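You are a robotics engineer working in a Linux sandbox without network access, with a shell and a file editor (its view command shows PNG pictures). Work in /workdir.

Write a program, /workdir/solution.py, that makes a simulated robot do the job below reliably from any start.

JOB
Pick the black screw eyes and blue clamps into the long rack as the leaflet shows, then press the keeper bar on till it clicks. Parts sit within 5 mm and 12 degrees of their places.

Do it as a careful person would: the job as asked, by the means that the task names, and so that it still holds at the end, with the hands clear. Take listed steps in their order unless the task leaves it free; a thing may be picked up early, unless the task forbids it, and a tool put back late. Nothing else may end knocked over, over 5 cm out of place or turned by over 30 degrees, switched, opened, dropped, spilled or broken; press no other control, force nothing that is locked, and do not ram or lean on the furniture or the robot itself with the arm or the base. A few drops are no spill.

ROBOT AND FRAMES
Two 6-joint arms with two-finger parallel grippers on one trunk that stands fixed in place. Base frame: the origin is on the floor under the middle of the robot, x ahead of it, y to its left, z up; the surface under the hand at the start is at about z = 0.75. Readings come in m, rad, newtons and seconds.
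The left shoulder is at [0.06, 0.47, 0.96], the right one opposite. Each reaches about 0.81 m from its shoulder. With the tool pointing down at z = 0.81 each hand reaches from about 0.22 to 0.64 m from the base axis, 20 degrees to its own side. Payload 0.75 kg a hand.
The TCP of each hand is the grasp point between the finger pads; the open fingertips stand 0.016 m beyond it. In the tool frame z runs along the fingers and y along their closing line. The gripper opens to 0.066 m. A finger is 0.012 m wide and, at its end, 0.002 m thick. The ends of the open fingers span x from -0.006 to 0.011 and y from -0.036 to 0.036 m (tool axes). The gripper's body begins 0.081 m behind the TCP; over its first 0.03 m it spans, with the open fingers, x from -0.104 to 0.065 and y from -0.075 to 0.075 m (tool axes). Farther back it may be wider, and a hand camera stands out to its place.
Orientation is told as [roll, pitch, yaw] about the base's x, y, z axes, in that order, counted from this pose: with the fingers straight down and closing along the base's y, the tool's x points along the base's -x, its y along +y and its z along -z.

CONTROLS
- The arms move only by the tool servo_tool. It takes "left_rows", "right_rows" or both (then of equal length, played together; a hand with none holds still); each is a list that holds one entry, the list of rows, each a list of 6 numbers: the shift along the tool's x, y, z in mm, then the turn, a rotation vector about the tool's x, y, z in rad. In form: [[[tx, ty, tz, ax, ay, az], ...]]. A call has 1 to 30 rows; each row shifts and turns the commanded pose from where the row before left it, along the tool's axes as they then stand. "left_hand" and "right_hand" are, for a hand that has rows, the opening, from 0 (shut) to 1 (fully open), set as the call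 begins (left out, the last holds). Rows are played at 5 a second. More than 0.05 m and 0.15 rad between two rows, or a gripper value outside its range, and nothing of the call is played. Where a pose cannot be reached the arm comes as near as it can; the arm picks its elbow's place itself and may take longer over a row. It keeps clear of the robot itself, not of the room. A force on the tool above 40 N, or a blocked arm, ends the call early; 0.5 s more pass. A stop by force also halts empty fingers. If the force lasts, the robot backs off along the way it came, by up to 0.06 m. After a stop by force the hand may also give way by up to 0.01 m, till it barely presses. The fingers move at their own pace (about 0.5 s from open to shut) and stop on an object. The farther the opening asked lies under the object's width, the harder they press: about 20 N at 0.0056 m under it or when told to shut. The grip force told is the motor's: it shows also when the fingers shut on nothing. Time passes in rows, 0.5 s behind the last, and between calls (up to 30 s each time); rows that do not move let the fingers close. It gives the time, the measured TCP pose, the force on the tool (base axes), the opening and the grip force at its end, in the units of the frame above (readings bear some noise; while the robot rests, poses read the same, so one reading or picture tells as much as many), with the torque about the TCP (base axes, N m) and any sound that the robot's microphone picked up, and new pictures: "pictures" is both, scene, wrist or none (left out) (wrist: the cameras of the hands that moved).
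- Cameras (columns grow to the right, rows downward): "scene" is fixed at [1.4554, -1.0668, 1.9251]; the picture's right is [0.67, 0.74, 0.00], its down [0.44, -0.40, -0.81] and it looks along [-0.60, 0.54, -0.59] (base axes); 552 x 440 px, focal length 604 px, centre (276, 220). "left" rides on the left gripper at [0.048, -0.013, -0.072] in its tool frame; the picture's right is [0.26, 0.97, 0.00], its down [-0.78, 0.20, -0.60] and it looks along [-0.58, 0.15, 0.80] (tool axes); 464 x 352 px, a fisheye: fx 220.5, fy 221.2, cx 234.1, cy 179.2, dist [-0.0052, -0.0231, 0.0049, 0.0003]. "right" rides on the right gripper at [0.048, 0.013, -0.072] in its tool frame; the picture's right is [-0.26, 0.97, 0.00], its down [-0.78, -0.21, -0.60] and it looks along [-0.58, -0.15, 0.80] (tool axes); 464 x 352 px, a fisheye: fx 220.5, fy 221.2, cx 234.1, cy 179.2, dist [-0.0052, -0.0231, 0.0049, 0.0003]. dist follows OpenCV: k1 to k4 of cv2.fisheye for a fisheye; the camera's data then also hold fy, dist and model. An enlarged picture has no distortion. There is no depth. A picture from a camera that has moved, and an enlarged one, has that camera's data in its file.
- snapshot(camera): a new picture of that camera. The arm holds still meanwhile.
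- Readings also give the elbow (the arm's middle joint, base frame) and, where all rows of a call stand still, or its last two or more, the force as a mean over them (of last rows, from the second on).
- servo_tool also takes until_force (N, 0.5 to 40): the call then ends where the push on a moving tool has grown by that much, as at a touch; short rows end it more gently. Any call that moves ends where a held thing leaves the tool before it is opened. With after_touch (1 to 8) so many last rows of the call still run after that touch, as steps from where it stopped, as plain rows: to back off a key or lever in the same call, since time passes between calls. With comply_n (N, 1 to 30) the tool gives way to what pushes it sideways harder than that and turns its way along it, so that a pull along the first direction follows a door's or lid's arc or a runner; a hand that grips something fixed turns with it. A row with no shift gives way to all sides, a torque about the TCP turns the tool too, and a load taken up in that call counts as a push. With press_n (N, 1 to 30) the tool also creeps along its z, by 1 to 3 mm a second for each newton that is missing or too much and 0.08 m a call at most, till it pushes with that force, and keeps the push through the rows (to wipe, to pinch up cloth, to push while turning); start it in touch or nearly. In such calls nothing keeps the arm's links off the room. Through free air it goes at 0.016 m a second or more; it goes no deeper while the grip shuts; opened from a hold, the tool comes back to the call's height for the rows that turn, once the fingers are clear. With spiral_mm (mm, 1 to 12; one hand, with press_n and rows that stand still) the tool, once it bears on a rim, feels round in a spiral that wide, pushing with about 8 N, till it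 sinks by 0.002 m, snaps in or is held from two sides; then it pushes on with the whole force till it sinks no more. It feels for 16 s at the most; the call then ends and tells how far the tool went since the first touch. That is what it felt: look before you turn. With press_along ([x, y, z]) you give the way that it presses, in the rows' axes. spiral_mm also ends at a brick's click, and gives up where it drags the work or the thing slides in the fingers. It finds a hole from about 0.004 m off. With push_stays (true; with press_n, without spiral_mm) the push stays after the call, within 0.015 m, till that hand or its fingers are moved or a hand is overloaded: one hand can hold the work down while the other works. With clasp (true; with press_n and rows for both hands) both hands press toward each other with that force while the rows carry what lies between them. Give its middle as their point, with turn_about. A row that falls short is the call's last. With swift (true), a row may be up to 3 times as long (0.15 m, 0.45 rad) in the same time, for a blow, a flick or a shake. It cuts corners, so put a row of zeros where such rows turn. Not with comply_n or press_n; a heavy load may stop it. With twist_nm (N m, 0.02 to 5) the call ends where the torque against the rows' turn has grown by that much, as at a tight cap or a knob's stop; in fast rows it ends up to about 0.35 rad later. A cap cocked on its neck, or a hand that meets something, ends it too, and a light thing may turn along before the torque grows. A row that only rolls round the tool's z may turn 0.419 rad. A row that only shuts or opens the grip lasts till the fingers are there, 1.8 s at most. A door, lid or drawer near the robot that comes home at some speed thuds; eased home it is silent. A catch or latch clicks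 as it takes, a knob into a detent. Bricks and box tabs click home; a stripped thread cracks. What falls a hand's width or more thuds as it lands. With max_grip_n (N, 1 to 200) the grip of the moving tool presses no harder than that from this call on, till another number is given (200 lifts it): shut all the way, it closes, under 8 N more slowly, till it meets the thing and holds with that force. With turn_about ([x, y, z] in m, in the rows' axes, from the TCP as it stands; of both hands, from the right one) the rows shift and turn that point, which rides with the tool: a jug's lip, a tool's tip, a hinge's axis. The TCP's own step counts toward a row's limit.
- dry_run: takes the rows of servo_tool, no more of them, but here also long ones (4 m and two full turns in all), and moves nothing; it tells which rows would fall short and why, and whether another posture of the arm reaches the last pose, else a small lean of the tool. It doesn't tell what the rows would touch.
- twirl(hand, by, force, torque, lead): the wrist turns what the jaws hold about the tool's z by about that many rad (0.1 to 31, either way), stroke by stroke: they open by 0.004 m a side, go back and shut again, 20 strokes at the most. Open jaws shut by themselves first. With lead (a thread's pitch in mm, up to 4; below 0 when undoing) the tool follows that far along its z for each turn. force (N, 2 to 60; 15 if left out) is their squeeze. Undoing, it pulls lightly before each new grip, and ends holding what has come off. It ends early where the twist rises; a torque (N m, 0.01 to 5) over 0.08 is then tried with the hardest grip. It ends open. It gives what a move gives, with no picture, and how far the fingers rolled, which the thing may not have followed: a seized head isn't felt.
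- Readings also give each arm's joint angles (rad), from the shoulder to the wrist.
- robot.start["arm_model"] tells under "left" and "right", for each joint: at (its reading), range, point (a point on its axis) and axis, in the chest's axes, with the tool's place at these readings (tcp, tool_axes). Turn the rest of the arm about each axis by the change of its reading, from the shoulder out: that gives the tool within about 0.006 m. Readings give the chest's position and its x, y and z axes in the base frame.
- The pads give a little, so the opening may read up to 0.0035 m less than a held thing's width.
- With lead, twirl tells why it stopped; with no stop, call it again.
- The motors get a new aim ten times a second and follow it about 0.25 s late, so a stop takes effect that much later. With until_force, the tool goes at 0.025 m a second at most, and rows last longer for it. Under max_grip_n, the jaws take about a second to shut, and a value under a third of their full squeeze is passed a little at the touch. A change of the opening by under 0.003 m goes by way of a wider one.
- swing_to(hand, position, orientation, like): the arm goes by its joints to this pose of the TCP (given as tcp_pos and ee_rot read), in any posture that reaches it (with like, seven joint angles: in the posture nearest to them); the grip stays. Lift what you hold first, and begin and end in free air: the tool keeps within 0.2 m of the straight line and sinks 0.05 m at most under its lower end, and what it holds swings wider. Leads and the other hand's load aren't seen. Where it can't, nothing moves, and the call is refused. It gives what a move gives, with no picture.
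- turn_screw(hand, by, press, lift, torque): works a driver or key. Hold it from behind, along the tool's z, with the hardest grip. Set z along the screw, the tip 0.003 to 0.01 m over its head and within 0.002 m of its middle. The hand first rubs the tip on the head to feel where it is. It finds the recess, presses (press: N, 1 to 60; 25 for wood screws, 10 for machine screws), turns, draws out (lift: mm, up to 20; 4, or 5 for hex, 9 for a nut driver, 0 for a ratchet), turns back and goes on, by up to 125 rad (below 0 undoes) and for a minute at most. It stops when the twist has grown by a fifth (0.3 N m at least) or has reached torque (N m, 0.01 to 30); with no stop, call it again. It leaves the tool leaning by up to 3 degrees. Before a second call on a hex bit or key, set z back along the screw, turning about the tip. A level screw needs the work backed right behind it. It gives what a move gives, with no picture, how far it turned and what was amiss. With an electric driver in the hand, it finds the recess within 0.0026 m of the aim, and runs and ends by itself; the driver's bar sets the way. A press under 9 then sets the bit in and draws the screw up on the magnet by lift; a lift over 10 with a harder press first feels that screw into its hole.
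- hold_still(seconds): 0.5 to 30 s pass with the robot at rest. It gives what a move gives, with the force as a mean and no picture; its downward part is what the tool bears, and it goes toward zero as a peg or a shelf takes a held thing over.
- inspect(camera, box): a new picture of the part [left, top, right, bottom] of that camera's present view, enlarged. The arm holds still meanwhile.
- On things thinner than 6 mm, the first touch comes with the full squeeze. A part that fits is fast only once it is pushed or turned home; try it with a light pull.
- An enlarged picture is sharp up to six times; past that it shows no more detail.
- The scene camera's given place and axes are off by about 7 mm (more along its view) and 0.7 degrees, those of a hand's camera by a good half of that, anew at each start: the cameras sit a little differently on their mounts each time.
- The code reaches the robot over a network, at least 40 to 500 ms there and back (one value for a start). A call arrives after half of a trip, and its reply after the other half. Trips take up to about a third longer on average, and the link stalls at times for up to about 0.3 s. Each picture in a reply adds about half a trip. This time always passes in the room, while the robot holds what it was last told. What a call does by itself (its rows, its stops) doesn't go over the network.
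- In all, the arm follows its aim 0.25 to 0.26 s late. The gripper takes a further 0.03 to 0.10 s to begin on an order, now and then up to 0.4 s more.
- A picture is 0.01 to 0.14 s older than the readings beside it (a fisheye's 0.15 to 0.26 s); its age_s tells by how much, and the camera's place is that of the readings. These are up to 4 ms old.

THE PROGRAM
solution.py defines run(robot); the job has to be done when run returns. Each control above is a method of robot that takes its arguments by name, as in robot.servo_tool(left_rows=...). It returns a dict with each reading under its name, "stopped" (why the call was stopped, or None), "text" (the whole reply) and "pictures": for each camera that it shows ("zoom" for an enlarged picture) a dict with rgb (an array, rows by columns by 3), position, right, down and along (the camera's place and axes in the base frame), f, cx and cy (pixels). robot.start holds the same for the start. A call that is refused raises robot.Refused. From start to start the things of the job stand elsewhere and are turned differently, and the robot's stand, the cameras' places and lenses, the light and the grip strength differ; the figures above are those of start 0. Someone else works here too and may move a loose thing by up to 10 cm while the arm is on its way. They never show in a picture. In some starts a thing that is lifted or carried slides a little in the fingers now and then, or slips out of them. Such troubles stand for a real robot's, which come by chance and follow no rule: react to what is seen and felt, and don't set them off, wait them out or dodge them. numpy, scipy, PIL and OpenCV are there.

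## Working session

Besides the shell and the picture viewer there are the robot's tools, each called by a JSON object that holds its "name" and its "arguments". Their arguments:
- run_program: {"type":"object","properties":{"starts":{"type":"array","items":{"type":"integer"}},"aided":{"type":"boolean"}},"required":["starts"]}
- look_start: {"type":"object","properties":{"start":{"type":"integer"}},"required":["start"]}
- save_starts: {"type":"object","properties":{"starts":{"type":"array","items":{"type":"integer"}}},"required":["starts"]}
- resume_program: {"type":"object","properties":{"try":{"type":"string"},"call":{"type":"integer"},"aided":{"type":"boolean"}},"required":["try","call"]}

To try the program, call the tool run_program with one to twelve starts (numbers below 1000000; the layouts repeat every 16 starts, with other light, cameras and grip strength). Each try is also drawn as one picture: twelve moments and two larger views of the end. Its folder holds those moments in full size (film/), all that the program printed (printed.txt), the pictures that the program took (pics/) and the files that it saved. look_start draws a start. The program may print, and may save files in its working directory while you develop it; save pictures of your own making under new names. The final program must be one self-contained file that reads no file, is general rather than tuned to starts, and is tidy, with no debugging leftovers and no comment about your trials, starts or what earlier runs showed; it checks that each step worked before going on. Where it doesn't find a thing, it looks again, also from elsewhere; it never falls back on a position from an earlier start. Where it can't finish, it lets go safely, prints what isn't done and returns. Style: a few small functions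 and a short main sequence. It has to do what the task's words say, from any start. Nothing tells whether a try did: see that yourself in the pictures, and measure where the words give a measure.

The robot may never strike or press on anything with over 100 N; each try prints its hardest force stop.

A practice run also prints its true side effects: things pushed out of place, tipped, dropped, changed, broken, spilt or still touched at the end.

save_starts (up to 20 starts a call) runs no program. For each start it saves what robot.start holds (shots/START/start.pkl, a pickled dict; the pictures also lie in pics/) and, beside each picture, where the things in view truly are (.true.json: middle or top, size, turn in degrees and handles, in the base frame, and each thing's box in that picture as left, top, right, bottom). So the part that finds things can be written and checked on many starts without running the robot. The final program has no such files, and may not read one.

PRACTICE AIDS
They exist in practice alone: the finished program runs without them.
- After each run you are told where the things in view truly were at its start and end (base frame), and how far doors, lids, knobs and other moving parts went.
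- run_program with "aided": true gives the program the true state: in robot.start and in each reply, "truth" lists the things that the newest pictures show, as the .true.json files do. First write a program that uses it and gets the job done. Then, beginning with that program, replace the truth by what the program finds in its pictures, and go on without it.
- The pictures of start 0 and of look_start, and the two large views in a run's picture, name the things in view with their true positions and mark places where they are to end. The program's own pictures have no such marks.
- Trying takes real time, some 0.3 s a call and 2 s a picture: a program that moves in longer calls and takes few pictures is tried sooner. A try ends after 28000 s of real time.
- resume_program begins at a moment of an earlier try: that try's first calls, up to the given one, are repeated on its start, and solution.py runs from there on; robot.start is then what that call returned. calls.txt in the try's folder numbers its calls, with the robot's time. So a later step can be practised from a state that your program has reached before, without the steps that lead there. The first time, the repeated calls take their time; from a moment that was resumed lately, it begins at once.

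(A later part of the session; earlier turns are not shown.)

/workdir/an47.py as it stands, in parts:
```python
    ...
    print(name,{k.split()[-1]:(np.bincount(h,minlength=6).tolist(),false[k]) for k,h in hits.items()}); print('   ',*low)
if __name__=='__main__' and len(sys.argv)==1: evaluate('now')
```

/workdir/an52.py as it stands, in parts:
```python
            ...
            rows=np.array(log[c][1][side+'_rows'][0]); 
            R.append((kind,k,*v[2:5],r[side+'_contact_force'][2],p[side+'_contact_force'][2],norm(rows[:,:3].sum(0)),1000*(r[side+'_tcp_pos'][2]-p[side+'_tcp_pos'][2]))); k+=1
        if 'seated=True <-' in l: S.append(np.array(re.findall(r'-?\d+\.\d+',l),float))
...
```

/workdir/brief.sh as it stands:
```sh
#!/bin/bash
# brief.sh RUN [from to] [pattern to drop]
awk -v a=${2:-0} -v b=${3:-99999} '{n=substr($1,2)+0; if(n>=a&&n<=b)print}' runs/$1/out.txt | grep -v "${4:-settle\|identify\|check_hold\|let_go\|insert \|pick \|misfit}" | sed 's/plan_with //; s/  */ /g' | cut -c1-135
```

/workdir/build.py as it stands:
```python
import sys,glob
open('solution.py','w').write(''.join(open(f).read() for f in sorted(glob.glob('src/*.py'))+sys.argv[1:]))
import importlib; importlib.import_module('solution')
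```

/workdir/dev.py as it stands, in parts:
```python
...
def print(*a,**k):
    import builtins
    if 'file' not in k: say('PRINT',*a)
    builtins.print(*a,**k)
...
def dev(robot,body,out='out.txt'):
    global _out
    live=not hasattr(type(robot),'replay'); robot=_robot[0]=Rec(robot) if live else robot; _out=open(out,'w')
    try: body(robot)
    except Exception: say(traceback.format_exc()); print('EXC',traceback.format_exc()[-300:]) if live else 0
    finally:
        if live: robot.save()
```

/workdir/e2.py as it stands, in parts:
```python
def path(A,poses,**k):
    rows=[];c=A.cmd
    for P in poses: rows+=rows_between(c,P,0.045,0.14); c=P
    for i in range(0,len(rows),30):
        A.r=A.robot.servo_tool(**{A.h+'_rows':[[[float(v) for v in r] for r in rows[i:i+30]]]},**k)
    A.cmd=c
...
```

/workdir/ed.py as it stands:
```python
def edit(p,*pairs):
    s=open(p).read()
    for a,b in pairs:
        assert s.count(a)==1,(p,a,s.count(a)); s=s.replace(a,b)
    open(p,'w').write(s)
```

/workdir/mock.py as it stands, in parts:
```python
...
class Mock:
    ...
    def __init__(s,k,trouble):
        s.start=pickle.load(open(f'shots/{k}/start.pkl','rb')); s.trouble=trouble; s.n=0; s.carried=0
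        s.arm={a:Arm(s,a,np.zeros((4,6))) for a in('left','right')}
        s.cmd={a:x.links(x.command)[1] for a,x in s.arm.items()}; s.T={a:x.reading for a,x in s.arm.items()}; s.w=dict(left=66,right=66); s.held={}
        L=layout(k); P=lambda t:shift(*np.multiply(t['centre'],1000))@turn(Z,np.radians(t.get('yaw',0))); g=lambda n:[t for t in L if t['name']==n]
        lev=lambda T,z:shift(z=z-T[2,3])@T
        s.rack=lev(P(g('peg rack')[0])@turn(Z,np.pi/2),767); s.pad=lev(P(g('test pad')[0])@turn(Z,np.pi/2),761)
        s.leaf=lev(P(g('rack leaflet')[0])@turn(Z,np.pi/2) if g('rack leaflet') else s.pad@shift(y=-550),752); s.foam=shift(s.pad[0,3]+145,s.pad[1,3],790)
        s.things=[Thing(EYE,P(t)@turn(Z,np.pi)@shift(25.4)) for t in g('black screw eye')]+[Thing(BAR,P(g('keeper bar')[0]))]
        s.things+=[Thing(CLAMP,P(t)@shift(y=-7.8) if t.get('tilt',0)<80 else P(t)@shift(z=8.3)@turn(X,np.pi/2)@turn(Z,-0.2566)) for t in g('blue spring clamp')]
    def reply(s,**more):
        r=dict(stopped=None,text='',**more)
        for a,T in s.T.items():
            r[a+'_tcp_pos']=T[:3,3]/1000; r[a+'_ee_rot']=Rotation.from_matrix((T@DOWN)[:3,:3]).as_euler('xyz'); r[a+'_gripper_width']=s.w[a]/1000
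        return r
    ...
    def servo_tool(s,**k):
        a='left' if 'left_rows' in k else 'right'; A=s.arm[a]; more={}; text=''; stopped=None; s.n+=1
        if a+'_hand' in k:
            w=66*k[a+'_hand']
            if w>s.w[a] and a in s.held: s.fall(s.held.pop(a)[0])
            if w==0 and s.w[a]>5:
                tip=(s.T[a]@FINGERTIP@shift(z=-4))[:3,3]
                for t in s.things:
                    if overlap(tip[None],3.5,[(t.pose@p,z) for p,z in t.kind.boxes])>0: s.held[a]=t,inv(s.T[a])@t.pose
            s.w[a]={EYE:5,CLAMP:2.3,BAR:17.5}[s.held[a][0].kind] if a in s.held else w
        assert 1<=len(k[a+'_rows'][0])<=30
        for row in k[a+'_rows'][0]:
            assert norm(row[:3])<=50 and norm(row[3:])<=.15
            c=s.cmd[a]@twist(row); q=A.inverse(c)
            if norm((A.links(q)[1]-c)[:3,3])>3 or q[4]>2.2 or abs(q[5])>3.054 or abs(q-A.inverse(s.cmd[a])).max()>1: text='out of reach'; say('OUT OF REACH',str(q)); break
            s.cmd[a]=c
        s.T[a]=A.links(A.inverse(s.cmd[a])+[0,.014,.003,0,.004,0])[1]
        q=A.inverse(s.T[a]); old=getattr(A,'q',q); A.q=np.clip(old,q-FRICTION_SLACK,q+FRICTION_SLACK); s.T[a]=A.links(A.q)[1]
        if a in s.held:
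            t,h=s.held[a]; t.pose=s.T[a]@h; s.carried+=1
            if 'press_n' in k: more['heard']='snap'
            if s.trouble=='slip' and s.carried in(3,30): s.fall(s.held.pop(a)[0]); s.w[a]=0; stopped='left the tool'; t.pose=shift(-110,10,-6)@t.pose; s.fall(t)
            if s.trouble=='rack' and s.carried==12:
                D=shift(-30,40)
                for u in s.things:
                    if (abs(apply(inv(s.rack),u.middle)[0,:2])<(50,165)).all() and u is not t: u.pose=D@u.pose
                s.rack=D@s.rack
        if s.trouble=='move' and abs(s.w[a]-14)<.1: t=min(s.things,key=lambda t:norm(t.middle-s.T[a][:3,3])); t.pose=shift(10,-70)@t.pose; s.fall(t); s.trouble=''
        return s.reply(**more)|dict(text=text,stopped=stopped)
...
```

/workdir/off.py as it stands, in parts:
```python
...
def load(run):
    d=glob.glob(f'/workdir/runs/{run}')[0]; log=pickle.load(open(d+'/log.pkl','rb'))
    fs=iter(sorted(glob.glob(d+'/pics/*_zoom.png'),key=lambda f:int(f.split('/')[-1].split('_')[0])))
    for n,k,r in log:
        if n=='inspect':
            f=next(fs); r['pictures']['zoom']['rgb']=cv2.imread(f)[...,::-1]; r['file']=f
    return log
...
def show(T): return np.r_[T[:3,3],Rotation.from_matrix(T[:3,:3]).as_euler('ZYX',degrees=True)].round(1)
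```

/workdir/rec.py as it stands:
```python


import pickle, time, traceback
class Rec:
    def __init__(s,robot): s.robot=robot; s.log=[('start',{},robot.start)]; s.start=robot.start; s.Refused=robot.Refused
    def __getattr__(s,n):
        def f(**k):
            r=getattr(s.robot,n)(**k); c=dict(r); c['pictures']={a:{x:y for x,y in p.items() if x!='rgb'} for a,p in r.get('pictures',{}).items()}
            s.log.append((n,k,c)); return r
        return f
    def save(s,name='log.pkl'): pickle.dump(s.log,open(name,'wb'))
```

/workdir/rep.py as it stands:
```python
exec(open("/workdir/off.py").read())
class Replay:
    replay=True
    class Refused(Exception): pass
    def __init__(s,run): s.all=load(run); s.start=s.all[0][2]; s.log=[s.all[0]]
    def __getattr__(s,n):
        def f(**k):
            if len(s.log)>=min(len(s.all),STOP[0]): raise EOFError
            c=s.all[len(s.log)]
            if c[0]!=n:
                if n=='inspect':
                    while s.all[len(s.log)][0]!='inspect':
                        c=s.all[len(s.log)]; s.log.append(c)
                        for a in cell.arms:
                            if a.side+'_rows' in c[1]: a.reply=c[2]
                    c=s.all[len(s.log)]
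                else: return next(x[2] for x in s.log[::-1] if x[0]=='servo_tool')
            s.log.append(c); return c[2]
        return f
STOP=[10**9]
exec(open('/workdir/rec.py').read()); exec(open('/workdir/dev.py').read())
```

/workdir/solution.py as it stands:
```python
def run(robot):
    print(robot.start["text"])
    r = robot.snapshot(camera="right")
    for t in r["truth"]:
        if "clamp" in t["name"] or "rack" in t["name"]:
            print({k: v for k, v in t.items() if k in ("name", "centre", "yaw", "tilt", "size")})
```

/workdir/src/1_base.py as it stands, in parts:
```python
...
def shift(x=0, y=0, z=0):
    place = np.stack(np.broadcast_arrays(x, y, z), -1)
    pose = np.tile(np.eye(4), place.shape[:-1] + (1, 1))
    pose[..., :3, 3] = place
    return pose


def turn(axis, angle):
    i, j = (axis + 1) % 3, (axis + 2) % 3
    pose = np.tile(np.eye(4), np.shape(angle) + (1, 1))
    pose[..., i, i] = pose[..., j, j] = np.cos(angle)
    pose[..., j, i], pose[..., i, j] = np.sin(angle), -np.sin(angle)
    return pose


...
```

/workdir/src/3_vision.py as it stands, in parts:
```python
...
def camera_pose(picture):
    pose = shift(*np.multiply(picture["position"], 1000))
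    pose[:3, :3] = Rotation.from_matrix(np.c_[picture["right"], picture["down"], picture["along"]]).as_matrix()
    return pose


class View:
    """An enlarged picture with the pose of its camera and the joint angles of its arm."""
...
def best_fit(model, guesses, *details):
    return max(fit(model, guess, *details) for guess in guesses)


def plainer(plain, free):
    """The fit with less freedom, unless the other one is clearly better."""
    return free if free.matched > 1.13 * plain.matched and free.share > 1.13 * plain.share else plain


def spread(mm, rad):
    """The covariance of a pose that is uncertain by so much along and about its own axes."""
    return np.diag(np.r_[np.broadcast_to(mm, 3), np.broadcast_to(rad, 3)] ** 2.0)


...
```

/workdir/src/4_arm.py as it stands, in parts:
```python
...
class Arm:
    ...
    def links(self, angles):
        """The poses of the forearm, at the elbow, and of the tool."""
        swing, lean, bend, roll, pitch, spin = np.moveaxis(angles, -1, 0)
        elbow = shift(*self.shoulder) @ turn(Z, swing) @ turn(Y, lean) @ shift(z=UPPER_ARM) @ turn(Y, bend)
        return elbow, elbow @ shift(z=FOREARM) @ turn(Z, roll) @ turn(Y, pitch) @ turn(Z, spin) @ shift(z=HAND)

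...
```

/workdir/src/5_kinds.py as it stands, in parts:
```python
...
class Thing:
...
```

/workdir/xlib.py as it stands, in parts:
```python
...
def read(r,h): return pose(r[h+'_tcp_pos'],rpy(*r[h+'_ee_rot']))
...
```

```bash
cd /workdir && python build.py && ls shots | tr '\n' ' '; ls runs/024_start103/pics | head -8; cat > rep2.py <<'E'
"""Replay of an unlogged run from its zoom pictures: python rep2.py RUN START"""
exec(open('/workdir/rep.py').read())
import json
class Replay2:
    replay=True
    class Refused(Exception): pass
    def __init__(s,run,k):
        s.start=pickle.load(open(f'shots/{k}/start.pkl','rb')); s.log=[0]
        s.files=iter(sorted(glob.glob(f'runs/{run}/pics/*_zoom.png')))
        s.arm={a:Arm(s,a,np.zeros((4,6))) for a in('left','right')}
        s.T={a:x.reading for a,x in s.arm.items()}; s.w=dict(left=66,right=66)
    def reply(s,**more):
        r=dict(stopped=None,text='',**more)
        for a,T in s.T.items():
            r[a+'_tcp_pos']=T[:3,3]/1000; r[a+'_ee_rot']=Rotation.from_matrix((T@DOWN)[:3,:3]).as_euler('xyz'); r[a+'_gripper_width']=s.w[a]/1000
        return r
    def servo_tool(s,**k):
        a='left' if 'left_rows' in k else 'right'
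        if a+'_hand' in k: s.w[a]=66*k[a+'_hand']
        if k.get(a+'_hand')==0 and not np.any(k[a+'_rows']): s.w[a]={EYE:3,CLAMP:2.2,BAR:16}[CUR[0].kind]
        return s.reply(heard='snap' if 'press_n' in k else None)
    def advance(s,arm):
        f=next(s.files,None)
        if f is None: raise EOFError
        p=json.load(open(f[:-3]+'json')); p['rgb']=cv2.imread(f)[...,::-1]; s.p=p; s.log=[0]*(int(os.path.basename(f)[:3])+1)
        s.T[arm.side]=camera_pose(p)@inv(arm.mount); arm.reply=s.reply()
    def inspect(s,**k): return dict(pictures=dict(zoom=s.p))
CUR=[None]; _pick=pick
def pick(cell,arm,thing,grip): CUR[0]=thing; return _pick(cell,arm,thing,grip)
_pic=Arm.picture; _move=Arm.move
def picture(self,*a): self.robot.advance(self); return _pic(self,*a)
def move(self,goal,*a,**k): self.robot.T[self.side]=self.links(goal)[1]; return _move(self,goal,*a,**k)
Arm.picture=picture; Arm.move=move
HOLDS=[]; _ch=check_hold
def check_hold(cell,arm,*a):
    before=arm.hold; r=_ch(cell,arm,*a); HOLDS.append(dict(n=len(arm.robot.log)-1,kind=KINDS.index(arm.load.kind),before=before,hold=arm.hold,tool=arm.tool,rack=cell.rack,view=FITS[-1][3][0][0],width=arm.width)); return r
if __name__=='__main__':
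    dev(Replay2(sys.argv[1],sys.argv[1].split('start')[1]),_run,f'runs/{sys.argv[1]}/out.txt')
    pickle.dump(HOLDS,open(f'tmp/holds_{sys.argv[1]}.pkl','wb'))
E
```

```text
0 1 10 11 12 13 14 15 2 3 4 5 6 7 8 9 000_left.json
000_left.png
000_right.json
000_right.png
000_scene.json
000_scene.png
006_zoom.json
006_zoom.png
```

{"name": "save_starts", "arguments": {"starts": [103,108]}}

```text
shots/103: start.pkl, pics/000_scene.true.json, pics/000_right.true.json, pics/000_left.true.json
shots/108: start.pkl, pics/000_scene.true.json, pics/000_right.true.json, pics/000_left.true.json
```

```bash
cd /workdir && OMP_NUM_THREADS=1 python rep2.py 024_start103; ./brief.sh 024_start103 185 9999 'settle' | head -60
```

```text
Setback: a blue clamp is no longer where it was.
Setback: the rack was not found.
[187] identify eye [449.3 15. 780.1] ok <463.2 15.8 778.5|2.2 0.0 0.0> plain n170/182 s0.68/0.73 
[187] examine L seated=True <25.0 88.5 11.5|-0.7 0.0 0.0> 
[187] transfer clamp<262.4 -139.3 761.6|-79.4 7.3 28.2>
[194] identify clamp [ 262. -137.2 761.9] ok <263.3 -140.1 760.3|-79.2 7.8 27.9> FREE n51/130 s0.38/0.77 
[194] examine R seated=False <-182.7 -56.9 -6.7|-82.2 7.8 27.9> 
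[194] plan 11.2 L grip<-17.4 12.9 2.8|-3.7 -28.0 -22.8> to<426.5 -96.6 773.0|2.9 0.0 0.0> 
[194] plan 5.6 R grip<-17.6 12.1 0.5|-14.9 0.0 -20.0> to<426.5 -96.6 773.0|2.9 0.0 0.0> 
[194] pick R clamp<263.3 -140.1 760.3|-79.2 7.8 27.9>
[204] check_hold w2.2 grip<-15.9 12.8 -0.7|-15.1 -0.2 -0.4> plain n45/48 s0.71/0.76 rack True n56 s1.00 
[204] plan 0.0 R grip<-17.6 12.1 0.5|-14.9 0.0 -20.0> to<427.4 -96.2 773.0|2.9 0.0 0.0> 
[204] insert R <-17.5 -21.9 6.0|0.0 0.0 0.0>
[206] check_hold w2.2 grip<-16.0 12.5 0.8|-14.9 -0.6 -2.7> FREE n42/62 s0.77/0.94 rack True n250 s0.79 
[208] check_hold w2.2 grip<-15.9 12.8 -1.1|-15.2 -2.0 0.1> plain n49/64 s0.94/0.96 rack True n168 s0.68 
[213] check_hold w2.2 grip<-15.8 12.6 1.4|-15.5 -2.2 -0.1> plain n59/62 s0.95/0.95 rack True n111 s0.63 
[213] misfit 1.51 0.0 <1.2 0.8 0.3|0.2 0.0 0.0> 
[213] let_go R
[225] identify clamp [425.8 -96.1 773.3] ok <426.8 -97.4 772.3|3.0 0.0 0.0> plain n123/132 s0.93/0.84 
[225] examine R seated=True <-17.5 -22.3 5.3|-0.2 0.0 0.0> 
[225] transfer clamp<262.5 47.2 760.0|-98.2 8.5 -67.3>
[239] identify clamp [262.8 49.3 760.3] NO <237.3 23.8 760.3|43.9 0.0 0.0> plain n0/0 s0.00/0.00 
[239] examine FAILED a blue clamp is no longer where it was
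[239] transfer FAILED a blue clamp is no longer where it was
[239] PRINT Setback: a blue clamp is no longer where it was.
[239] free_hands
[272] find_rack FAILED the rack was not found
[272] PRINT Setback: the rack was not found.
[272] free_hands
[283] Traceback (most recent call last):
```

```bash
cd /workdir && cat > an55.py <<'E'
__name__='x'
exec(open('rep2.py').read())
seed=int(sys.argv[1]); RANDOM=np.random.default_rng(seed)
_mf=misfit
def misfit(thing,target):
    r=_mf(thing,target); return 99 if thing.kind is CLAMP else r
dev(Replay2('024_start103',103),_run,f'tmp/o{seed}.txt')
pickle.dump([{**h,'view':h['view'].__dict__} for h in HOLDS],open(f'tmp/holds{seed}.pkl','wb'))
E
for s in 0 1; do OMP_NUM_THREADS=1 python an55.py $s >/dev/null & done; wait; for s in 2 3; do OMP_NUM_THREADS=1 python an55.py $s >/dev/null & done; wait; for s in 0 1 2 3; do echo seed $s; awk '{n=substr($1,2)+0; if(n>=204&&n<=256)print}' tmp/o$s.txt | grep 'check_hold\|misfit' | sed 's/  */ /g; s/check_hold w2.2//' | cut -c1-120; done
```

```text
seed 0
[204]  grip<-15.9 12.8 -0.7|-15.1 -0.2 -0.4> plain n45/48 s0.71/0.76 rack True n56 s1.00 
[206]  grip<-16.0 12.5 0.8|-14.9 -0.6 -2.7> FREE n42/62 s0.77/0.94 rack True n250 s0.79 
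[208]  grip<-15.9 12.8 -1.1|-15.2 -2.0 0.1> plain n49/64 s0.94/0.96 rack True n168 s0.68 
[213]  grip<-15.8 12.6 1.4|-15.5 -2.2 -0.1> plain n59/62 s0.95/0.95 rack True n111 s0.63 
[213] misfit 1.51 0.0 <1.2 0.8 0.3|0.2 0.0 0.0> 
[220]  grip<-15.9 12.6 1.8|-15.4 -2.2 0.2> plain n51/59 s0.98/0.94 rack True n117 s0.66 
[220] misfit 1.32 0.0 <1.1 0.7 0.2|-0.1 -0.0 0.0> 
[225]  grip<-15.9 12.5 1.8|-15.4 -2.2 -0.0> plain n54/61 s0.98/0.95 rack True n110 s0.60 
[225] misfit 0.88 0.0 <-0.0 -0.8 0.1|-0.2 -0.0 0.0> 
[232]  grip<-15.8 12.6 1.8|-15.4 -2.3 0.3> plain n53/64 s0.98/0.97 rack True n116 s0.66 
[232] misfit 1.28 0.0 <0.5 1.2 0.1|0.1 -0.0 0.0> 
[239]  grip<-15.9 12.5 1.7|-15.4 -2.3 0.3> plain n53/64 s0.98/0.97 rack True n109 s0.58 
[239] misfit 1.22 0.0 <-1.0 -0.6 0.0|0.1 -0.0 0.0> 
[243]  grip<-15.8 12.6 1.8|-15.4 -2.2 0.2> plain n54/60 s1.00/0.98 rack True n122 s0.71 
[243] misfit 1.16 0.0 <0.6 0.9 0.1|0.2 -0.0 0.0> 
[247]  grip<-15.9 12.6 1.8|-15.3 -2.3 0.2> plain n52/60 s0.98/0.95 rack True n115 s0.62 
[247] misfit 0.27 0.0 <-0.3 -0.1 0.1|0.0 -0.0 0.0> 
[252]  grip<-15.9 12.5 1.6|-15.3 -2.2 0.1> plain n57/62 s0.95/0.95 rack True n116 s0.62 
[252] misfit 0.32 0.0 <-0.2 -0.2 0.1|0.1 -0.0 0.0> 
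[256]  grip<-15.9 12.6 1.3|-15.2 -1.5 -0.4> plain n60/61 s0.95/0.94 rack True n130 s0.75 
seed 1
[204]  grip<-15.9 12.8 -1.1|-15.1 -0.3 -0.5> plain n42/48 s0.70/0.76 rack True n55 s1.00 
[206]  grip<-16.0 12.5 0.7|-14.9 -0.4 -3.0> FREE n42/60 s0.77/0.94 rack True n250 s0.79 
[208]  grip<-15.9 12.8 -1.1|-15.2 -2.0 0.1> plain n51/64 s0.96/0.96 rack True n168 s0.68 
[213]  grip<-15.8 12.5 1.4|-15.5 -2.2 -0.1> plain n59/61 s0.95/0.95 rack True n110 s0.63 
[213] misfit 1.51 0.0 <1.2 0.8 0.2|0.2 -0.0 0.0> 
[220]  grip<-15.9 12.6 1.7|-15.4 -2.2 0.2> plain n52/57 s0.98/1.00 rack True n115 s0.65 
[220] misfit 1.33 0.0 <1.1 0.7 0.2|-0.1 -0.0 0.0> 
[225]  grip<-15.9 12.5 1.6|-15.5 -2.2 -0.0> plain n57/61 s0.95/0.95 rack True n109 s0.59 
[225] misfit 0.84 0.0 <0.0 -0.8 0.2|-0.2 0.0 0.0> 
[232]  grip<-15.8 12.6 1.7|-15.4 -2.3 0.3> plain n53/64 s0.98/0.97 rack True n116 s0.67 
[232] misfit 1.28 0.0 <0.5 1.2 0.1|0.1 -0.0 0.0> 
[239]  grip<-15.9 12.5 1.7|-15.4 -2.3 0.3> plain n53/64 s0.98/0.97 rack True n108 s0.58 
[239] misfit 1.21 0.0 <-1.0 -0.6 0.0|0.1 -0.0 0.0> 
[243]  grip<-15.8 12.6 1.8|-15.4 -2.2 0.2> plain n54/60 s1.00/0.97 rack True n119 s0.65 
[243] misfit 1.08 0.0 <0.5 0.9 0.1|0.2 -0.0 0.0> 
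[247]  grip<-15.9 12.6 1.8|-15.3 -2.3 0.2> plain n52/60 s0.98/0.95 rack True n115 s0.62 
[247] misfit 0.27 0.0 <-0.3 -0.1 0.1|0.0 -0.0 0.0> 
[252]  grip<-15.9 12.5 1.6|-15.3 -2.2 0.1> plain n57/62 s0.95/0.95 rack True n116 s0.62 
[252] misfit 0.32 0.0 <-0.2 -0.2 0.1|0.1 -0.0 0.0> 
[256]  grip<-15.9 12.6 0.9|-15.2 -1.7 -0.6> plain n54/61 s0.91/0.94 rack True n130 s0.75 
seed 2
[204]  grip<-15.9 12.8 -0.8|-15.1 -0.2 -0.4> plain n44/47 s0.70/0.76 rack True n55 s1.00 
[206]  grip<-16.0 12.5 0.8|-14.9 -0.6 -2.7> FREE n44/62 s0.79/0.94 rack True n250 s0.79 
[208]  grip<-15.9 12.8 -1.1|-15.2 -2.0 0.1> plain n50/64 s0.96/0.96 rack True n169 s0.68 
[213]  grip<-15.8 12.5 1.4|-15.5 -2.2 -0.1> plain n59/60 s0.95/0.97 rack True n110 s0.63 
[213] misfit 1.51 0.0 <1.2 0.8 0.2|0.2 -0.0 0.0> 
[220]  grip<-15.9 12.6 1.7|-15.4 -2.2 0.2> plain n52/60 s0.98/0.94 rack True n115 s0.65 
[220] misfit 1.34 0.0 <1.1 0.7 0.2|-0.2 -0.0 0.0> 
[225]  grip<-15.9 12.5 1.6|-15.5 -2.2 -0.0> plain n59/61 s0.95/0.95 rack True n110 s0.60 
[225] misfit 0.83 0.0 <0.0 -0.8 0.2|-0.2 0.0 0.0> 
[232]  grip<-15.8 12.6 1.8|-15.4 -2.3 0.3> plain n53/64 s0.98/0.97 rack True n115 s0.64 
[232] misfit 1.28 0.0 <0.5 1.2 0.1|0.1 -0.0 0.0> 
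[239]  grip<-15.9 12.5 1.7|-15.4 -2.3 0.3> plain n53/64 s0.98/0.97 rack True n108 s0.58 
[239] misfit 1.21 0.0 <-1.0 -0.6 0.0|0.1 -0.0 0.0> 
[243]  grip<-15.8 12.6 1.8|-15.4 -2.2 0.2> plain n54/60 s1.00/0.97 rack True n119 s0.65 
[243] misfit 1.08 0.0 <0.5 0.9 0.1|0.1 -0.0 0.0> 
[247]  grip<-15.9 12.6 1.8|-15.3 -2.3 0.2> plain n52/60 s0.98/0.95 rack True n113 s0.61 
[247] misfit 0.27 0.0 <-0.3 -0.1 0.1|-0.0 -0.0 0.0> 
[252]  grip<-15.9 12.5 1.6|-15.3 -2.2 0.1> plain n57/62 s0.95/0.95 rack True n116 s0.62 
[252] misfit 0.32 0.0 <-0.2 -0.2 0.1|0.1 -0.0 0.0> 
[256]  grip<-15.9 12.6 1.3|-15.2 -1.5 -0.4> plain n59/61 s0.94/0.94 rack True n132 s0.75 
seed 3
[204]  grip<-15.9 12.8 -1.2|-15.1 -0.3 -0.5> plain n44/46 s0.72/0.74 rack True n55 s1.00 
[206]  grip<-16.0 12.5 0.8|-14.9 -0.2 -3.0> FREE n44/60 s0.79/0.94 rack True n248 s0.81 
[208]  grip<-15.9 12.8 -1.1|-15.2 -2.0 0.1> plain n50/64 s0.96/0.96 rack True n168 s0.68 
[213]  grip<-15.8 12.5 1.4|-15.5 -2.2 -0.1> plain n59/60 s0.95/0.97 rack True n110 s0.63 
[213] misfit 1.50 0.0 <1.2 0.8 0.2|0.2 -0.0 0.0> 
[220]  grip<-15.9 12.6 1.8|-15.4 -2.2 0.2> plain n52/57 s0.98/1.00 rack True n115 s0.65 
[220] misfit 1.33 0.0 <1.1 0.7 0.2|-0.1 -0.0 0.0> 
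[225]  grip<-15.9 12.5 1.8|-15.4 -2.2 -0.0> plain n54/61 s0.98/0.95 rack True n111 s0.60 
[225] misfit 0.87 0.0 <-0.0 -0.8 0.1|-0.2 -0.0 0.0> 
[232]  grip<-15.8 12.6 1.8|-15.4 -2.3 0.3> plain n53/64 s0.98/0.97 rack True n115 s0.66 
[232] misfit 1.28 0.0 <0.5 1.2 0.1|0.1 -0.0 0.0> 
[239]  grip<-15.9 12.5 1.7|-15.4 -2.3 0.3> plain n53/64 s0.98/0.97 rack True n108 s0.58 
[239] misfit 1.22 0.0 <-1.0 -0.6 0.0|0.1 -0.0 0.0> 
[243]  grip<-15.8 12.6 1.8|-15.4 -2.2 0.2> plain n54/60 s1.00/0.98 rack True n120 s0.69 
[243] misfit 1.15 0.0 <0.6 0.9 0.1|0.2 -0.0 0.0> 
[247]  grip<-15.9 12.6 1.8|-15.3 -2.3 0.2> plain n52/60 s0.98/0.95 rack True n116 s0.63 
[247] misfit 0.27 0.0 <-0.3 -0.1 0.1|0.0 -0.0 0.0> 
[252]  grip<-15.9 12.5 1.6|-15.3 -2.2 0.1> plain n58/62 s0.95/0.95 rack True n115 s0.61 
[252] misfit 0.33 0.0 <-0.2 -0.2 0.1|0.2 -0.0 0.0> 
[256]  grip<-15.9 12.6 0.9|-15.2 -1.7 -0.6> plain n54/62 s0.91/0.94 rack True n130 s0.75 
```

```bash
cd /workdir && python - <<'E'
from ed import edit
edit('rep2.py',('''    def advance(s,arm):
        f=next(s.files,None)''','''    ahead=False
    def advance(s,arm,ahead=False):
        if s.ahead: s.ahead=False; return
        s.ahead=ahead; f=next(s.files,None)'''),('    before=arm.hold; r=','    arm.robot.advance(arm,True); before=arm.hold; r='))
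E
for s in 0 1; do OMP_NUM_THREADS=1 python an55.py $s >/dev/null & done; wait; for s in 0; do echo seed $s; awk '{n=substr($1,2)+0; if(n>=204&&n<=256)print}' tmp/o$s.txt | grep 'check_hold\|misfit' | sed 's/  */ /g; s/check_hold w2.2//' | cut -c1-120; done
```

```text
seed 0
[204]  grip<-15.9 12.8 -0.3|-15.1 -0.1 -0.1> plain n41/43 s0.67/0.72 rack True n56 s1.00 
[206]  grip<-16.0 12.7 0.4|-15.0 -0.1 -0.1> plain n55/61 s0.87/0.94 rack True n251 s0.84 
[208]  grip<-16.0 12.7 0.9|-15.1 -0.2 -0.1> plain n58/64 s0.92/0.97 rack True n166 s0.72 
[213]  grip<-15.8 12.6 1.5|-15.5 -0.2 -0.1> plain n60/61 s0.94/0.94 rack True n105 s0.62 
[213] misfit 1.58 0.0 <1.2 0.8 0.9|0.2 -1.9 -0.5> 
[220]  grip<-15.8 12.6 1.8|-15.4 -0.2 -0.1> plain n60/59 s0.95/0.94 rack True n111 s0.66 
[220] misfit 1.47 0.0 <1.1 0.6 0.7|-0.2 -2.0 -0.2> 
[225]  grip<-15.9 12.6 1.9|-15.4 -0.2 -0.1> plain n61/58 s0.95/0.95 rack True n110 s0.58 
[225] misfit 0.97 0.0 <-0.0 -0.8 0.5|-0.2 -1.9 -0.4> 
[232]  grip<-15.8 12.6 2.1|-15.3 -0.2 -0.1> plain n62/61 s0.94/0.95 rack True n116 s0.67 
[232] misfit 1.36 0.0 <0.5 1.2 0.5|0.1 -2.1 -0.2> 
[239]  grip<-15.9 12.5 2.1|-15.4 -0.3 -0.1> plain n59/62 s0.95/0.95 rack True n108 s0.57 
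[239] misfit 1.33 0.0 <-1.0 -0.6 0.2|0.1 -2.0 -0.2> 
[243]  grip<-15.8 12.6 2.1|-15.4 -0.3 -0.1> plain n59/64 s0.92/0.97 rack True n122 s0.71 
[243] misfit 1.20 0.0 <0.6 0.9 0.3|0.2 -1.9 -0.2> 
[247]  grip<-15.8 12.6 2.2|-15.3 -0.3 -0.1> plain n60/63 s0.94/0.95 rack True n115 s0.60 
[247] misfit 0.40 0.0 <-0.2 -0.1 0.4|0.0 -2.0 -0.2> 
[252]  grip<-15.8 12.6 2.2|-15.3 -0.3 -0.1> plain n60/60 s0.92/0.95 rack True n114 s0.61 
[252] misfit 0.44 0.0 <-0.2 -0.3 0.2|0.1 -1.9 -0.3> 
[256]  grip<-15.9 12.6 2.3|-15.1 -0.4 -0.1> plain n58/60 s0.92/0.95 rack True n132 s0.75 
```

```bash
cd /workdir && cat > an56.py <<'E'
exec(open('off.py').read())
H=pickle.load(open('tmp/holds0.pkl','rb'))
def V(d):
    v=View.__new__(View); v.__dict__.update(d); return v
H=[h for h in H if 204<=h['n']<=252]
def g(hold): return show(inv(hold)@FINGERTIP@turn(X,np.pi))
for z0,p0 in ((-1.1,-2),(-2.5,-2),(-2.5,0),(0.3,0),(1.5,0)):
    hold=inv(shift(-15.9,12.7,z0)@turn(Z,np.radians(-15.2))@turn(Y,np.radians(p0))@turn(X,np.pi)@inv(FINGERTIP))
    print('start',z0,p0)
    for h in H:
        tool=h['tool']; view=V(h['view'])
        swings = tool @ FINGERTIP @ turn(Y, np.linspace(-0.6, 0.6, 7)) @ inv(FINGERTIP) @ hold
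        a=fit(CLAMP_MODEL, tool@hold, [view], spread([3, 0.8, 1], [0.002, 0.002, 0.02]), 5); b=best_fit(CLAMP_MODEL, swings, [view], spread([5, 2, 3], 0.1), 7)
        f=plainer(a,b); hold=inv(tool)@f.pose
        print(h['n'],g(hold),'plain' if f is a else 'FREE','%.0f/%.0f %.2f/%.2f'%(a.matched,b.matched,a.share,b.share),g(inv(tool)@b.pose),'%.1f'%misfit(Thing(CLAMP,f.pose),shift(z=.5)@h['rack']@CLAMP.seats[0]))
E
OMP_NUM_THREADS=1 python an56.py
```

```text
start -1.1 -2
204 [-15.9  12.8  -1.3 -15.2  -2.   -0. ] plain 43/44 0.72/0.77 [-15.8  12.9  -2.6 -15.2  -2.6  -0. ] 236.9
206 [-15.9  12.8  -1.4 -15.1  -2.    0. ] plain 53/60 0.87/0.89 [-16.9  12.6  -0.8 -14.8   8.7  -5.5] 58.7
208 [-15.9  12.8  -1.6 -15.2  -2.   -0. ] plain 57/63 0.93/0.95 [-16.3  12.3   0.7 -15.   -7.7  -1. ] 36.1
213 [-15.7  12.8  -1.7 -15.4  -2.   -0. ] plain 48/63 0.93/0.95 [-15.8  12.4   0.  -15.3  -2.7  -3.3] 4.1
220 [-15.7  12.8  -1.9 -15.4  -2.   -0. ] plain 54/62 0.87/0.97 [-16.2  12.2   0.2 -15.3  -9.1  -0.9] 4.3
225 [-15.7  12.8  -2.1 -15.3  -2.   -0. ] plain 50/63 0.92/0.97 [-16.3  12.2   0.4 -15.4  -8.9  -0.8] 4.6
232 [-15.7  12.8  -2.2 -15.3  -2.   -0. ] plain 54/64 0.90/0.96 [-16.4  12.2   0.3 -15.3 -11.1  -0.3] 4.5
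239 [-15.7  12.8  -2.4 -15.3  -2.   -0. ] plain 56/63 0.96/0.97 [-16.3  12.2   0.2 -15.3  -9.3  -1.2] 5.1
243 [-15.7  12.9  -2.6 -15.3  -2.   -0. ] plain 53/64 0.90/0.96 [-16.2  12.2   0.1 -15.2  -9.4  -1.5] 4.7
247 [-15.7  12.8  -2.6 -15.2  -2.   -0. ] plain 55/65 0.92/0.96 [-16.4  12.2   0.1 -15.2 -11.4  -0.8] 4.6
252 [-15.7  12.8  -2.7 -15.2  -2.   -0. ] plain 53/64 0.90/0.97 [-16.2  12.2   0.2 -15.1  -8.7  -1.8] 4.7
start -2.5 -2
204 [-15.8  12.9  -2.6 -15.2  -2.   -0. ] plain 48/49 0.79/0.78 [-16.1  12.5  -0.9 -15.   -7.3  -0.4] 238.5
206 [-15.9  12.9  -2.7 -15.   -2.    0. ] plain 54/61 0.88/0.94 [-16.   12.5   0.6 -14.9  -0.8  -3.2] 60.1
208 [-15.8  12.9  -2.7 -15.2  -2.   -0. ] plain 52/63 0.92/0.95 [-16.3  12.3   0.5 -15.   -7.6  -1.6] 37.2
213 [-15.6  12.8  -2.8 -15.4  -2.   -0. ] plain 48/65 0.94/0.96 [-16.3  12.2  -0.  -15.5 -11.2  -0.5] 5.2
220 [-15.7  12.8  -2.9 -15.3  -2.   -0. ] plain 54/62 0.90/0.95 [-16.4  12.1  -0.1 -15.3 -11.6  -0.8] 5.3
225 [-15.7  12.8  -3.1 -15.3  -2.   -0. ] plain 50/65 0.93/0.97 [-16.4  12.1   0.2 -15.3 -11.3  -0.6] 5.6
232 [-15.6  12.9  -3.1 -15.3  -2.   -0. ] plain 52/64 0.90/0.98 [-15.9  12.4  -0.2 -15.2  -0.7  -4.5] 5.3
239 [-15.7  12.8  -3.2 -15.3  -2.   -0. ] plain 46/66 0.91/0.97 [-15.9  12.3  -0.5 -15.1  -2.4  -4.5] 6.0
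243 [-15.6  12.9  -3.3 -15.3  -2.   -0. ] plain 50/62 0.86/0.95 [-15.8  12.4  -0.4 -15.2  -1.1  -4.8] 5.3
247 [-15.7  12.9  -3.3 -15.2  -2.   -0. ] plain 52/65 0.88/0.97 [-16.4  12.1  -0.1 -15.1 -11.5  -1.3] 5.3
252 [-15.6  12.9  -3.4 -15.2  -2.   -0. ] plain 51/62 0.88/0.95 [-16.2  12.2   0.  -15.1  -8.6  -2.2] 5.3
start -2.5 0
204 [-15.9  13.   -2.6 -15.1  -0.   -0. ] plain 48/48 0.77/0.75 [-16.   12.6  -1.7 -15.   -6.6  -0.4] 240.3
206 [-16.   13.   -2.7 -14.9  -0.   -0. ] plain 58/60 0.91/0.93 [-16.   12.5   0.4 -14.8   1.8  -3.8] 60.3
208 [-15.9  13.   -2.8 -15.1  -0.   -0. ] plain 54/62 0.89/0.95 [-16.2  12.3   0.4 -15.   -6.9  -2. ] 36.9
213 [-15.7  13.   -2.9 -15.3  -0.   -0. ] plain 46/63 0.88/0.97 [-16.3  12.2  -0.1 -15.4 -11.1  -0.6] 4.9
220 [-15.8  13.   -3.  -15.2  -0.   -0. ] plain 47/63 0.89/0.95 [-16.1  12.2   0.1 -15.2  -8.2  -1.7] 5.2
225 [-15.8  13.   -3.1 -15.2  -0.   -0. ] plain 47/64 0.92/0.97 [-16.4  12.2   0.2 -15.3 -10.8  -0.7] 5.5
232 [-15.7  13.   -3.1 -15.2  -0.   -0. ] plain 50/63 0.85/0.95 [-16.1  12.2   0.1 -15.2  -7.8  -2. ] 5.1
239 [-15.8  13.   -3.3 -15.2  -0.   -0. ] plain 52/67 0.88/0.97 [-16.2  12.2   0.1 -15.2  -8.5  -1.8] 6.1
243 [-16.4  12.2  -0.2 -15.2 -11.5  -1.3] FREE 51/62 0.84/0.95 [-16.4  12.2  -0.2 -15.2 -11.5  -1.3] 2.0
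247 [-16.4  12.1  -0.2 -15.1 -11.5  -1.3] plain 62/66 0.95/0.97 [-16.4  12.2   0.4 -15.2 -11.   -0.8] 1.2
252 [-16.4  12.1  -0.1 -15.1 -11.5  -1.3] plain 60/63 0.95/0.97 [-16.2  12.2   0.4 -15.2  -8.5  -1.7] 1.1
start 0.3 0
204 [-15.9  12.8   0.1 -15.1  -0.   -0. ] plain 42/46 0.68/0.71 [-16.4  12.4   0.6 -14.8  -7.7  -0.6] 237.0
206 [-16.   12.7   0.6 -15.   -0.   -0. ] plain 55/62 0.87/0.94 [-16.   12.5   1.  -14.9  -1.5  -2.2] 56.7
208 [-16.   12.7   1.2 -15.1  -0.   -0. ] plain 58/64 0.92/0.96 [-16.   12.5   0.8 -15.1  -1.6  -2.7] 33.3
213 [-15.8  12.6   1.6 -15.4  -0.   -0. ] plain 60/61 0.94/0.94 [-15.8  12.4   0.5 -15.4  -3.1  -2.3] 1.6
220 [-15.8  12.6   1.9 -15.4  -0.   -0. ] plain 60/59 0.94/0.94 [-15.9  12.4   0.7 -15.3  -3.6  -2.2] 1.5
225 [-15.9  12.6   2.  -15.4  -0.   -0. ] plain 59/59 0.94/0.95 [-16.   12.3   0.8 -15.3  -4.3  -1.8] 1.0
232 [-15.8  12.6   2.1 -15.3  -0.   -0. ] plain 59/61 0.92/0.95 [-15.9  12.4   0.8 -15.3  -3.5  -2.2] 1.3
239 [-15.9  12.6   2.2 -15.3  -0.   -0. ] plain 58/62 0.96/0.95 [-16.   12.3   0.8 -15.3  -4.7  -1.8] 1.4
243 [-15.8  12.6   2.2 -15.4  -0.   -0. ] plain 58/62 0.94/0.97 [-15.9  12.4   0.8 -15.3  -4.6  -1.8] 1.2
247 [-15.8  12.6   2.2 -15.3  -0.   -0. ] plain 59/61 0.92/0.95 [-15.9  12.4   1.  -15.2  -3.   -2.1] 0.4
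252 [-15.8  12.6   2.3 -15.3  -0.   -0. ] plain 59/60 0.92/0.95 [-15.9  12.4   0.9 -15.2  -3.8  -2.2] 0.5
start 1.5 0
204 [-15.9  12.7   1.2 -15.1  -0.   -0. ] plain 42/43 0.64/0.70 [-15.9  12.8  -1.3 -15.1  -2.5  -0.2] 235.6
206 [-16.   12.6   1.8 -15.   -0.   -0. ] plain 58/61 0.89/0.92 [-16.1  12.5   1.2 -14.9  -2.5  -1.7] 55.5
208 [-16.   12.6   2.  -15.1  -0.   -0. ] plain 61/62 0.94/0.95 [-16.   12.5   1.  -15.1  -2.4  -2.1] 32.5
213 [-15.8  12.6   1.9 -15.5  -0.   -0. ] plain 61/61 0.94/0.95 [-15.9  12.4   0.7 -15.4  -3.9  -1.7] 1.6
220 [-15.8  12.6   2.  -15.4  -0.   -0. ] plain 60/59 0.94/0.94 [-15.9  12.4   0.7 -15.3  -3.8  -2. ] 1.5
225 [-15.9  12.6   2.1 -15.4  -0.   -0. ] plain 58/59 0.96/0.95 [-16.   12.3   0.8 -15.3  -4.4  -1.7] 1.0
232 [-15.8  12.6   2.1 -15.3  -0.   -0. ] plain 62/61 0.94/0.95 [-15.9  12.4   0.8 -15.3  -3.5  -2.1] 1.3
239 [-15.9  12.6   2.2 -15.3  -0.   -0. ] plain 58/62 0.96/0.95 [-16.   12.3   0.8 -15.3  -4.8  -1.8] 1.4
243 [-15.8  12.6   2.2 -15.4  -0.   -0. ] plain 58/62 0.94/0.97 [-15.9  12.4   0.8 -15.3  -4.7  -1.7] 1.2
247 [-15.8  12.6   2.2 -15.3  -0.   -0. ] plain 59/60 0.92/0.95 [-15.9  12.4   1.  -15.2  -3.   -2.1] 0.4
252 [-15.8  12.6   2.3 -15.3  -0.   -0. ] plain 59/60 0.92/0.95 [-15.9  12.4   1.  -15.2  -3.8  -2.1] 0.5
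```

```bash
cd /workdir && OMP_NUM_THREADS=1 python rep2.py 024_start108 2>&1 | tail -3; ./brief.sh 024_start108 60 9999 'settle\|check_hold\|let_go\|insert \|pick \|misfit' | grep -n 'clamp\|FAIL\|examine\|set_down' | head -50
```

```text
Setback: the rack was not found.
Setback: the rack was not found.
Not done: 1 x black screw eye, 3 x blue clamp, 1 x keeper bar.
6:[76] identify clamp [ 372.5 -102.6 764. ] ok <366.6 -98.6 772.5|103.1 2.1 78.8> FREE n21/44 s0.37/0.64 
10:[86] examine L seated=False <-145.6 -4.4 -3.4|159.6 -0.0 0.0> 
15:[114] examine L seated=True <26.6 40.5 11.8|-1.5 0.0 0.0> 
18:[118] examine L seated=False <-141.5 194.7 -3.8|82.1 0.0 0.0> 
23:[146] examine L seated=True <26.5 86.9 11.5|-2.2 0.0 0.0> 
26:[152] examine R seated=False <-24.3 -273.4 -0.1|2.8 -0.0 0.0> 
30:[165] set_down R <418.9 -65.6 763.9|-90.0 0.0 0.0>
32:[177] examine FAILED a black screw eye is no longer where it was
33:[177] transfer FAILED a black screw eye is no longer where it was
39:[217] identify clamp [395. 387.6 764. ] ok <399.3 385.4 765.8|7.5 0.0 -0.0> plain n54/56 s0.77/0.79 
40:[230] identify clamp [292.7 95.6 764. ] NO <267.8 68.6 764.0|0.0 0.0 0.0> plain n0/0 s0.00/0.00 
44:[250] identify clamp [ 423.9 -136.8 764. ] NO <394.8 -163.3 764.0|166.4 0.0 0.0> plain n0/0 s0.00/0.00 
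45:[253] identify clamp [449.1 11.1 764. ] NO <424.2 -15.9 764.0|0.0 0.0 0.0> plain n0/0 s0.00/0.00 
50:[264] identify clamp [521.6 108.8 773. ] NO <499.6 82.2 774.6|58.0 0.0 -0.0> plain n0/1 s0.03/0.03 
51:[266] identify clamp [521.9 54.8 773. ] NO <497.0 27.8 773.0|0.0 0.0 0.0> plain n0/0 s0.00/0.00 
52:[274] identify clamp [522.2 0.8 773. ] NO <497.4 -26.2 773.0|-0.0 0.0 0.0> plain n0/0 s0.00/0.00 
55:[281] examine FAILED a black screw eye is no longer where it was
56:[281] transfer FAILED a black screw eye is no longer where it was
61:[305] identify clamp [521.7 46.9 764. ] ok <522.8 56.0 772.8|0.6 0.0 -0.0> plain n41/74 s0.95/0.99 
62:[311] identify clamp [506.7 101.1 764. ] ok <524.5 110.2 772.4|-0.2 -0.0 -0.0> plain n59/59 s0.82/0.80 
65:[326] identify clamp [ 373.7 -103.5 764. ] NO <348.8 -130.5 764.0|0.0 0.0 0.0> plain n0/0 s0.00/0.00 
69:[333] identify clamp [521.6 76.5 764. ] NO <496.7 49.5 764.0|0.0 0.0 0.0> plain n0/0 s0.00/0.00 
70:[337] identify clamp [333.5 -97.8 764. ] NO <307.5 -127.9 764.7|-60.0 0.0 0.0> plain n4/4 s0.06/0.06 
76:[352] identify clamp [ 370.6 -102.7 764. ] NO <369.8 -95.3 758.0|104.3 2.7 95.4> FREE n16/25 s0.37/0.62 
81:[367] identify clamp [522.2 0.9 773. ] NO <497.3 -26.1 773.0|0.0 0.0 -0.0> plain n0/0 s0.00/0.00 
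84:[382] find_rack FAILED the rack was not found
87:[402] find_rack FAILED the rack was not found
90:[420] find_rack FAILED the rack was not found
93:[420] PRINT Not done: 1 x black screw eye, 3 x blue clamp, 1 x keeper bar.
```

```bash
cd /workdir && cat > pics.py <<'E'
import sys,glob,os
from PIL import Image, ImageDraw
run=sys.argv[1]; rs=[tuple(map(int,a.split('-'))) for a in sys.argv[2:]]
fs=[f for f in sorted(glob.glob(f'runs/{run}/pics/*_zoom.png')) if any(r[0]<=int(os.path.basename(f)[:3])<=r[-1] for r in rs)]
cols=8 if len(fs)>18 else 6 if len(fs)>8 else 4; w=1560//cols; h=int(w*.85)
W=Image.new('RGB',(w*cols,h*-(-len(fs)//cols)))
for i,f in enumerate(fs):
    m=Image.open(f).convert('RGB'); m.thumbnail((w,h)); ImageDraw.Draw(m).text((3,3),os.path.basename(f)[:3]); W.paste(m,(w*(i%cols),h*(i//cols)))
W.save('tmp/a.png')
E
python pics.py 024_start108 276-440
```

```text
(no output)
```

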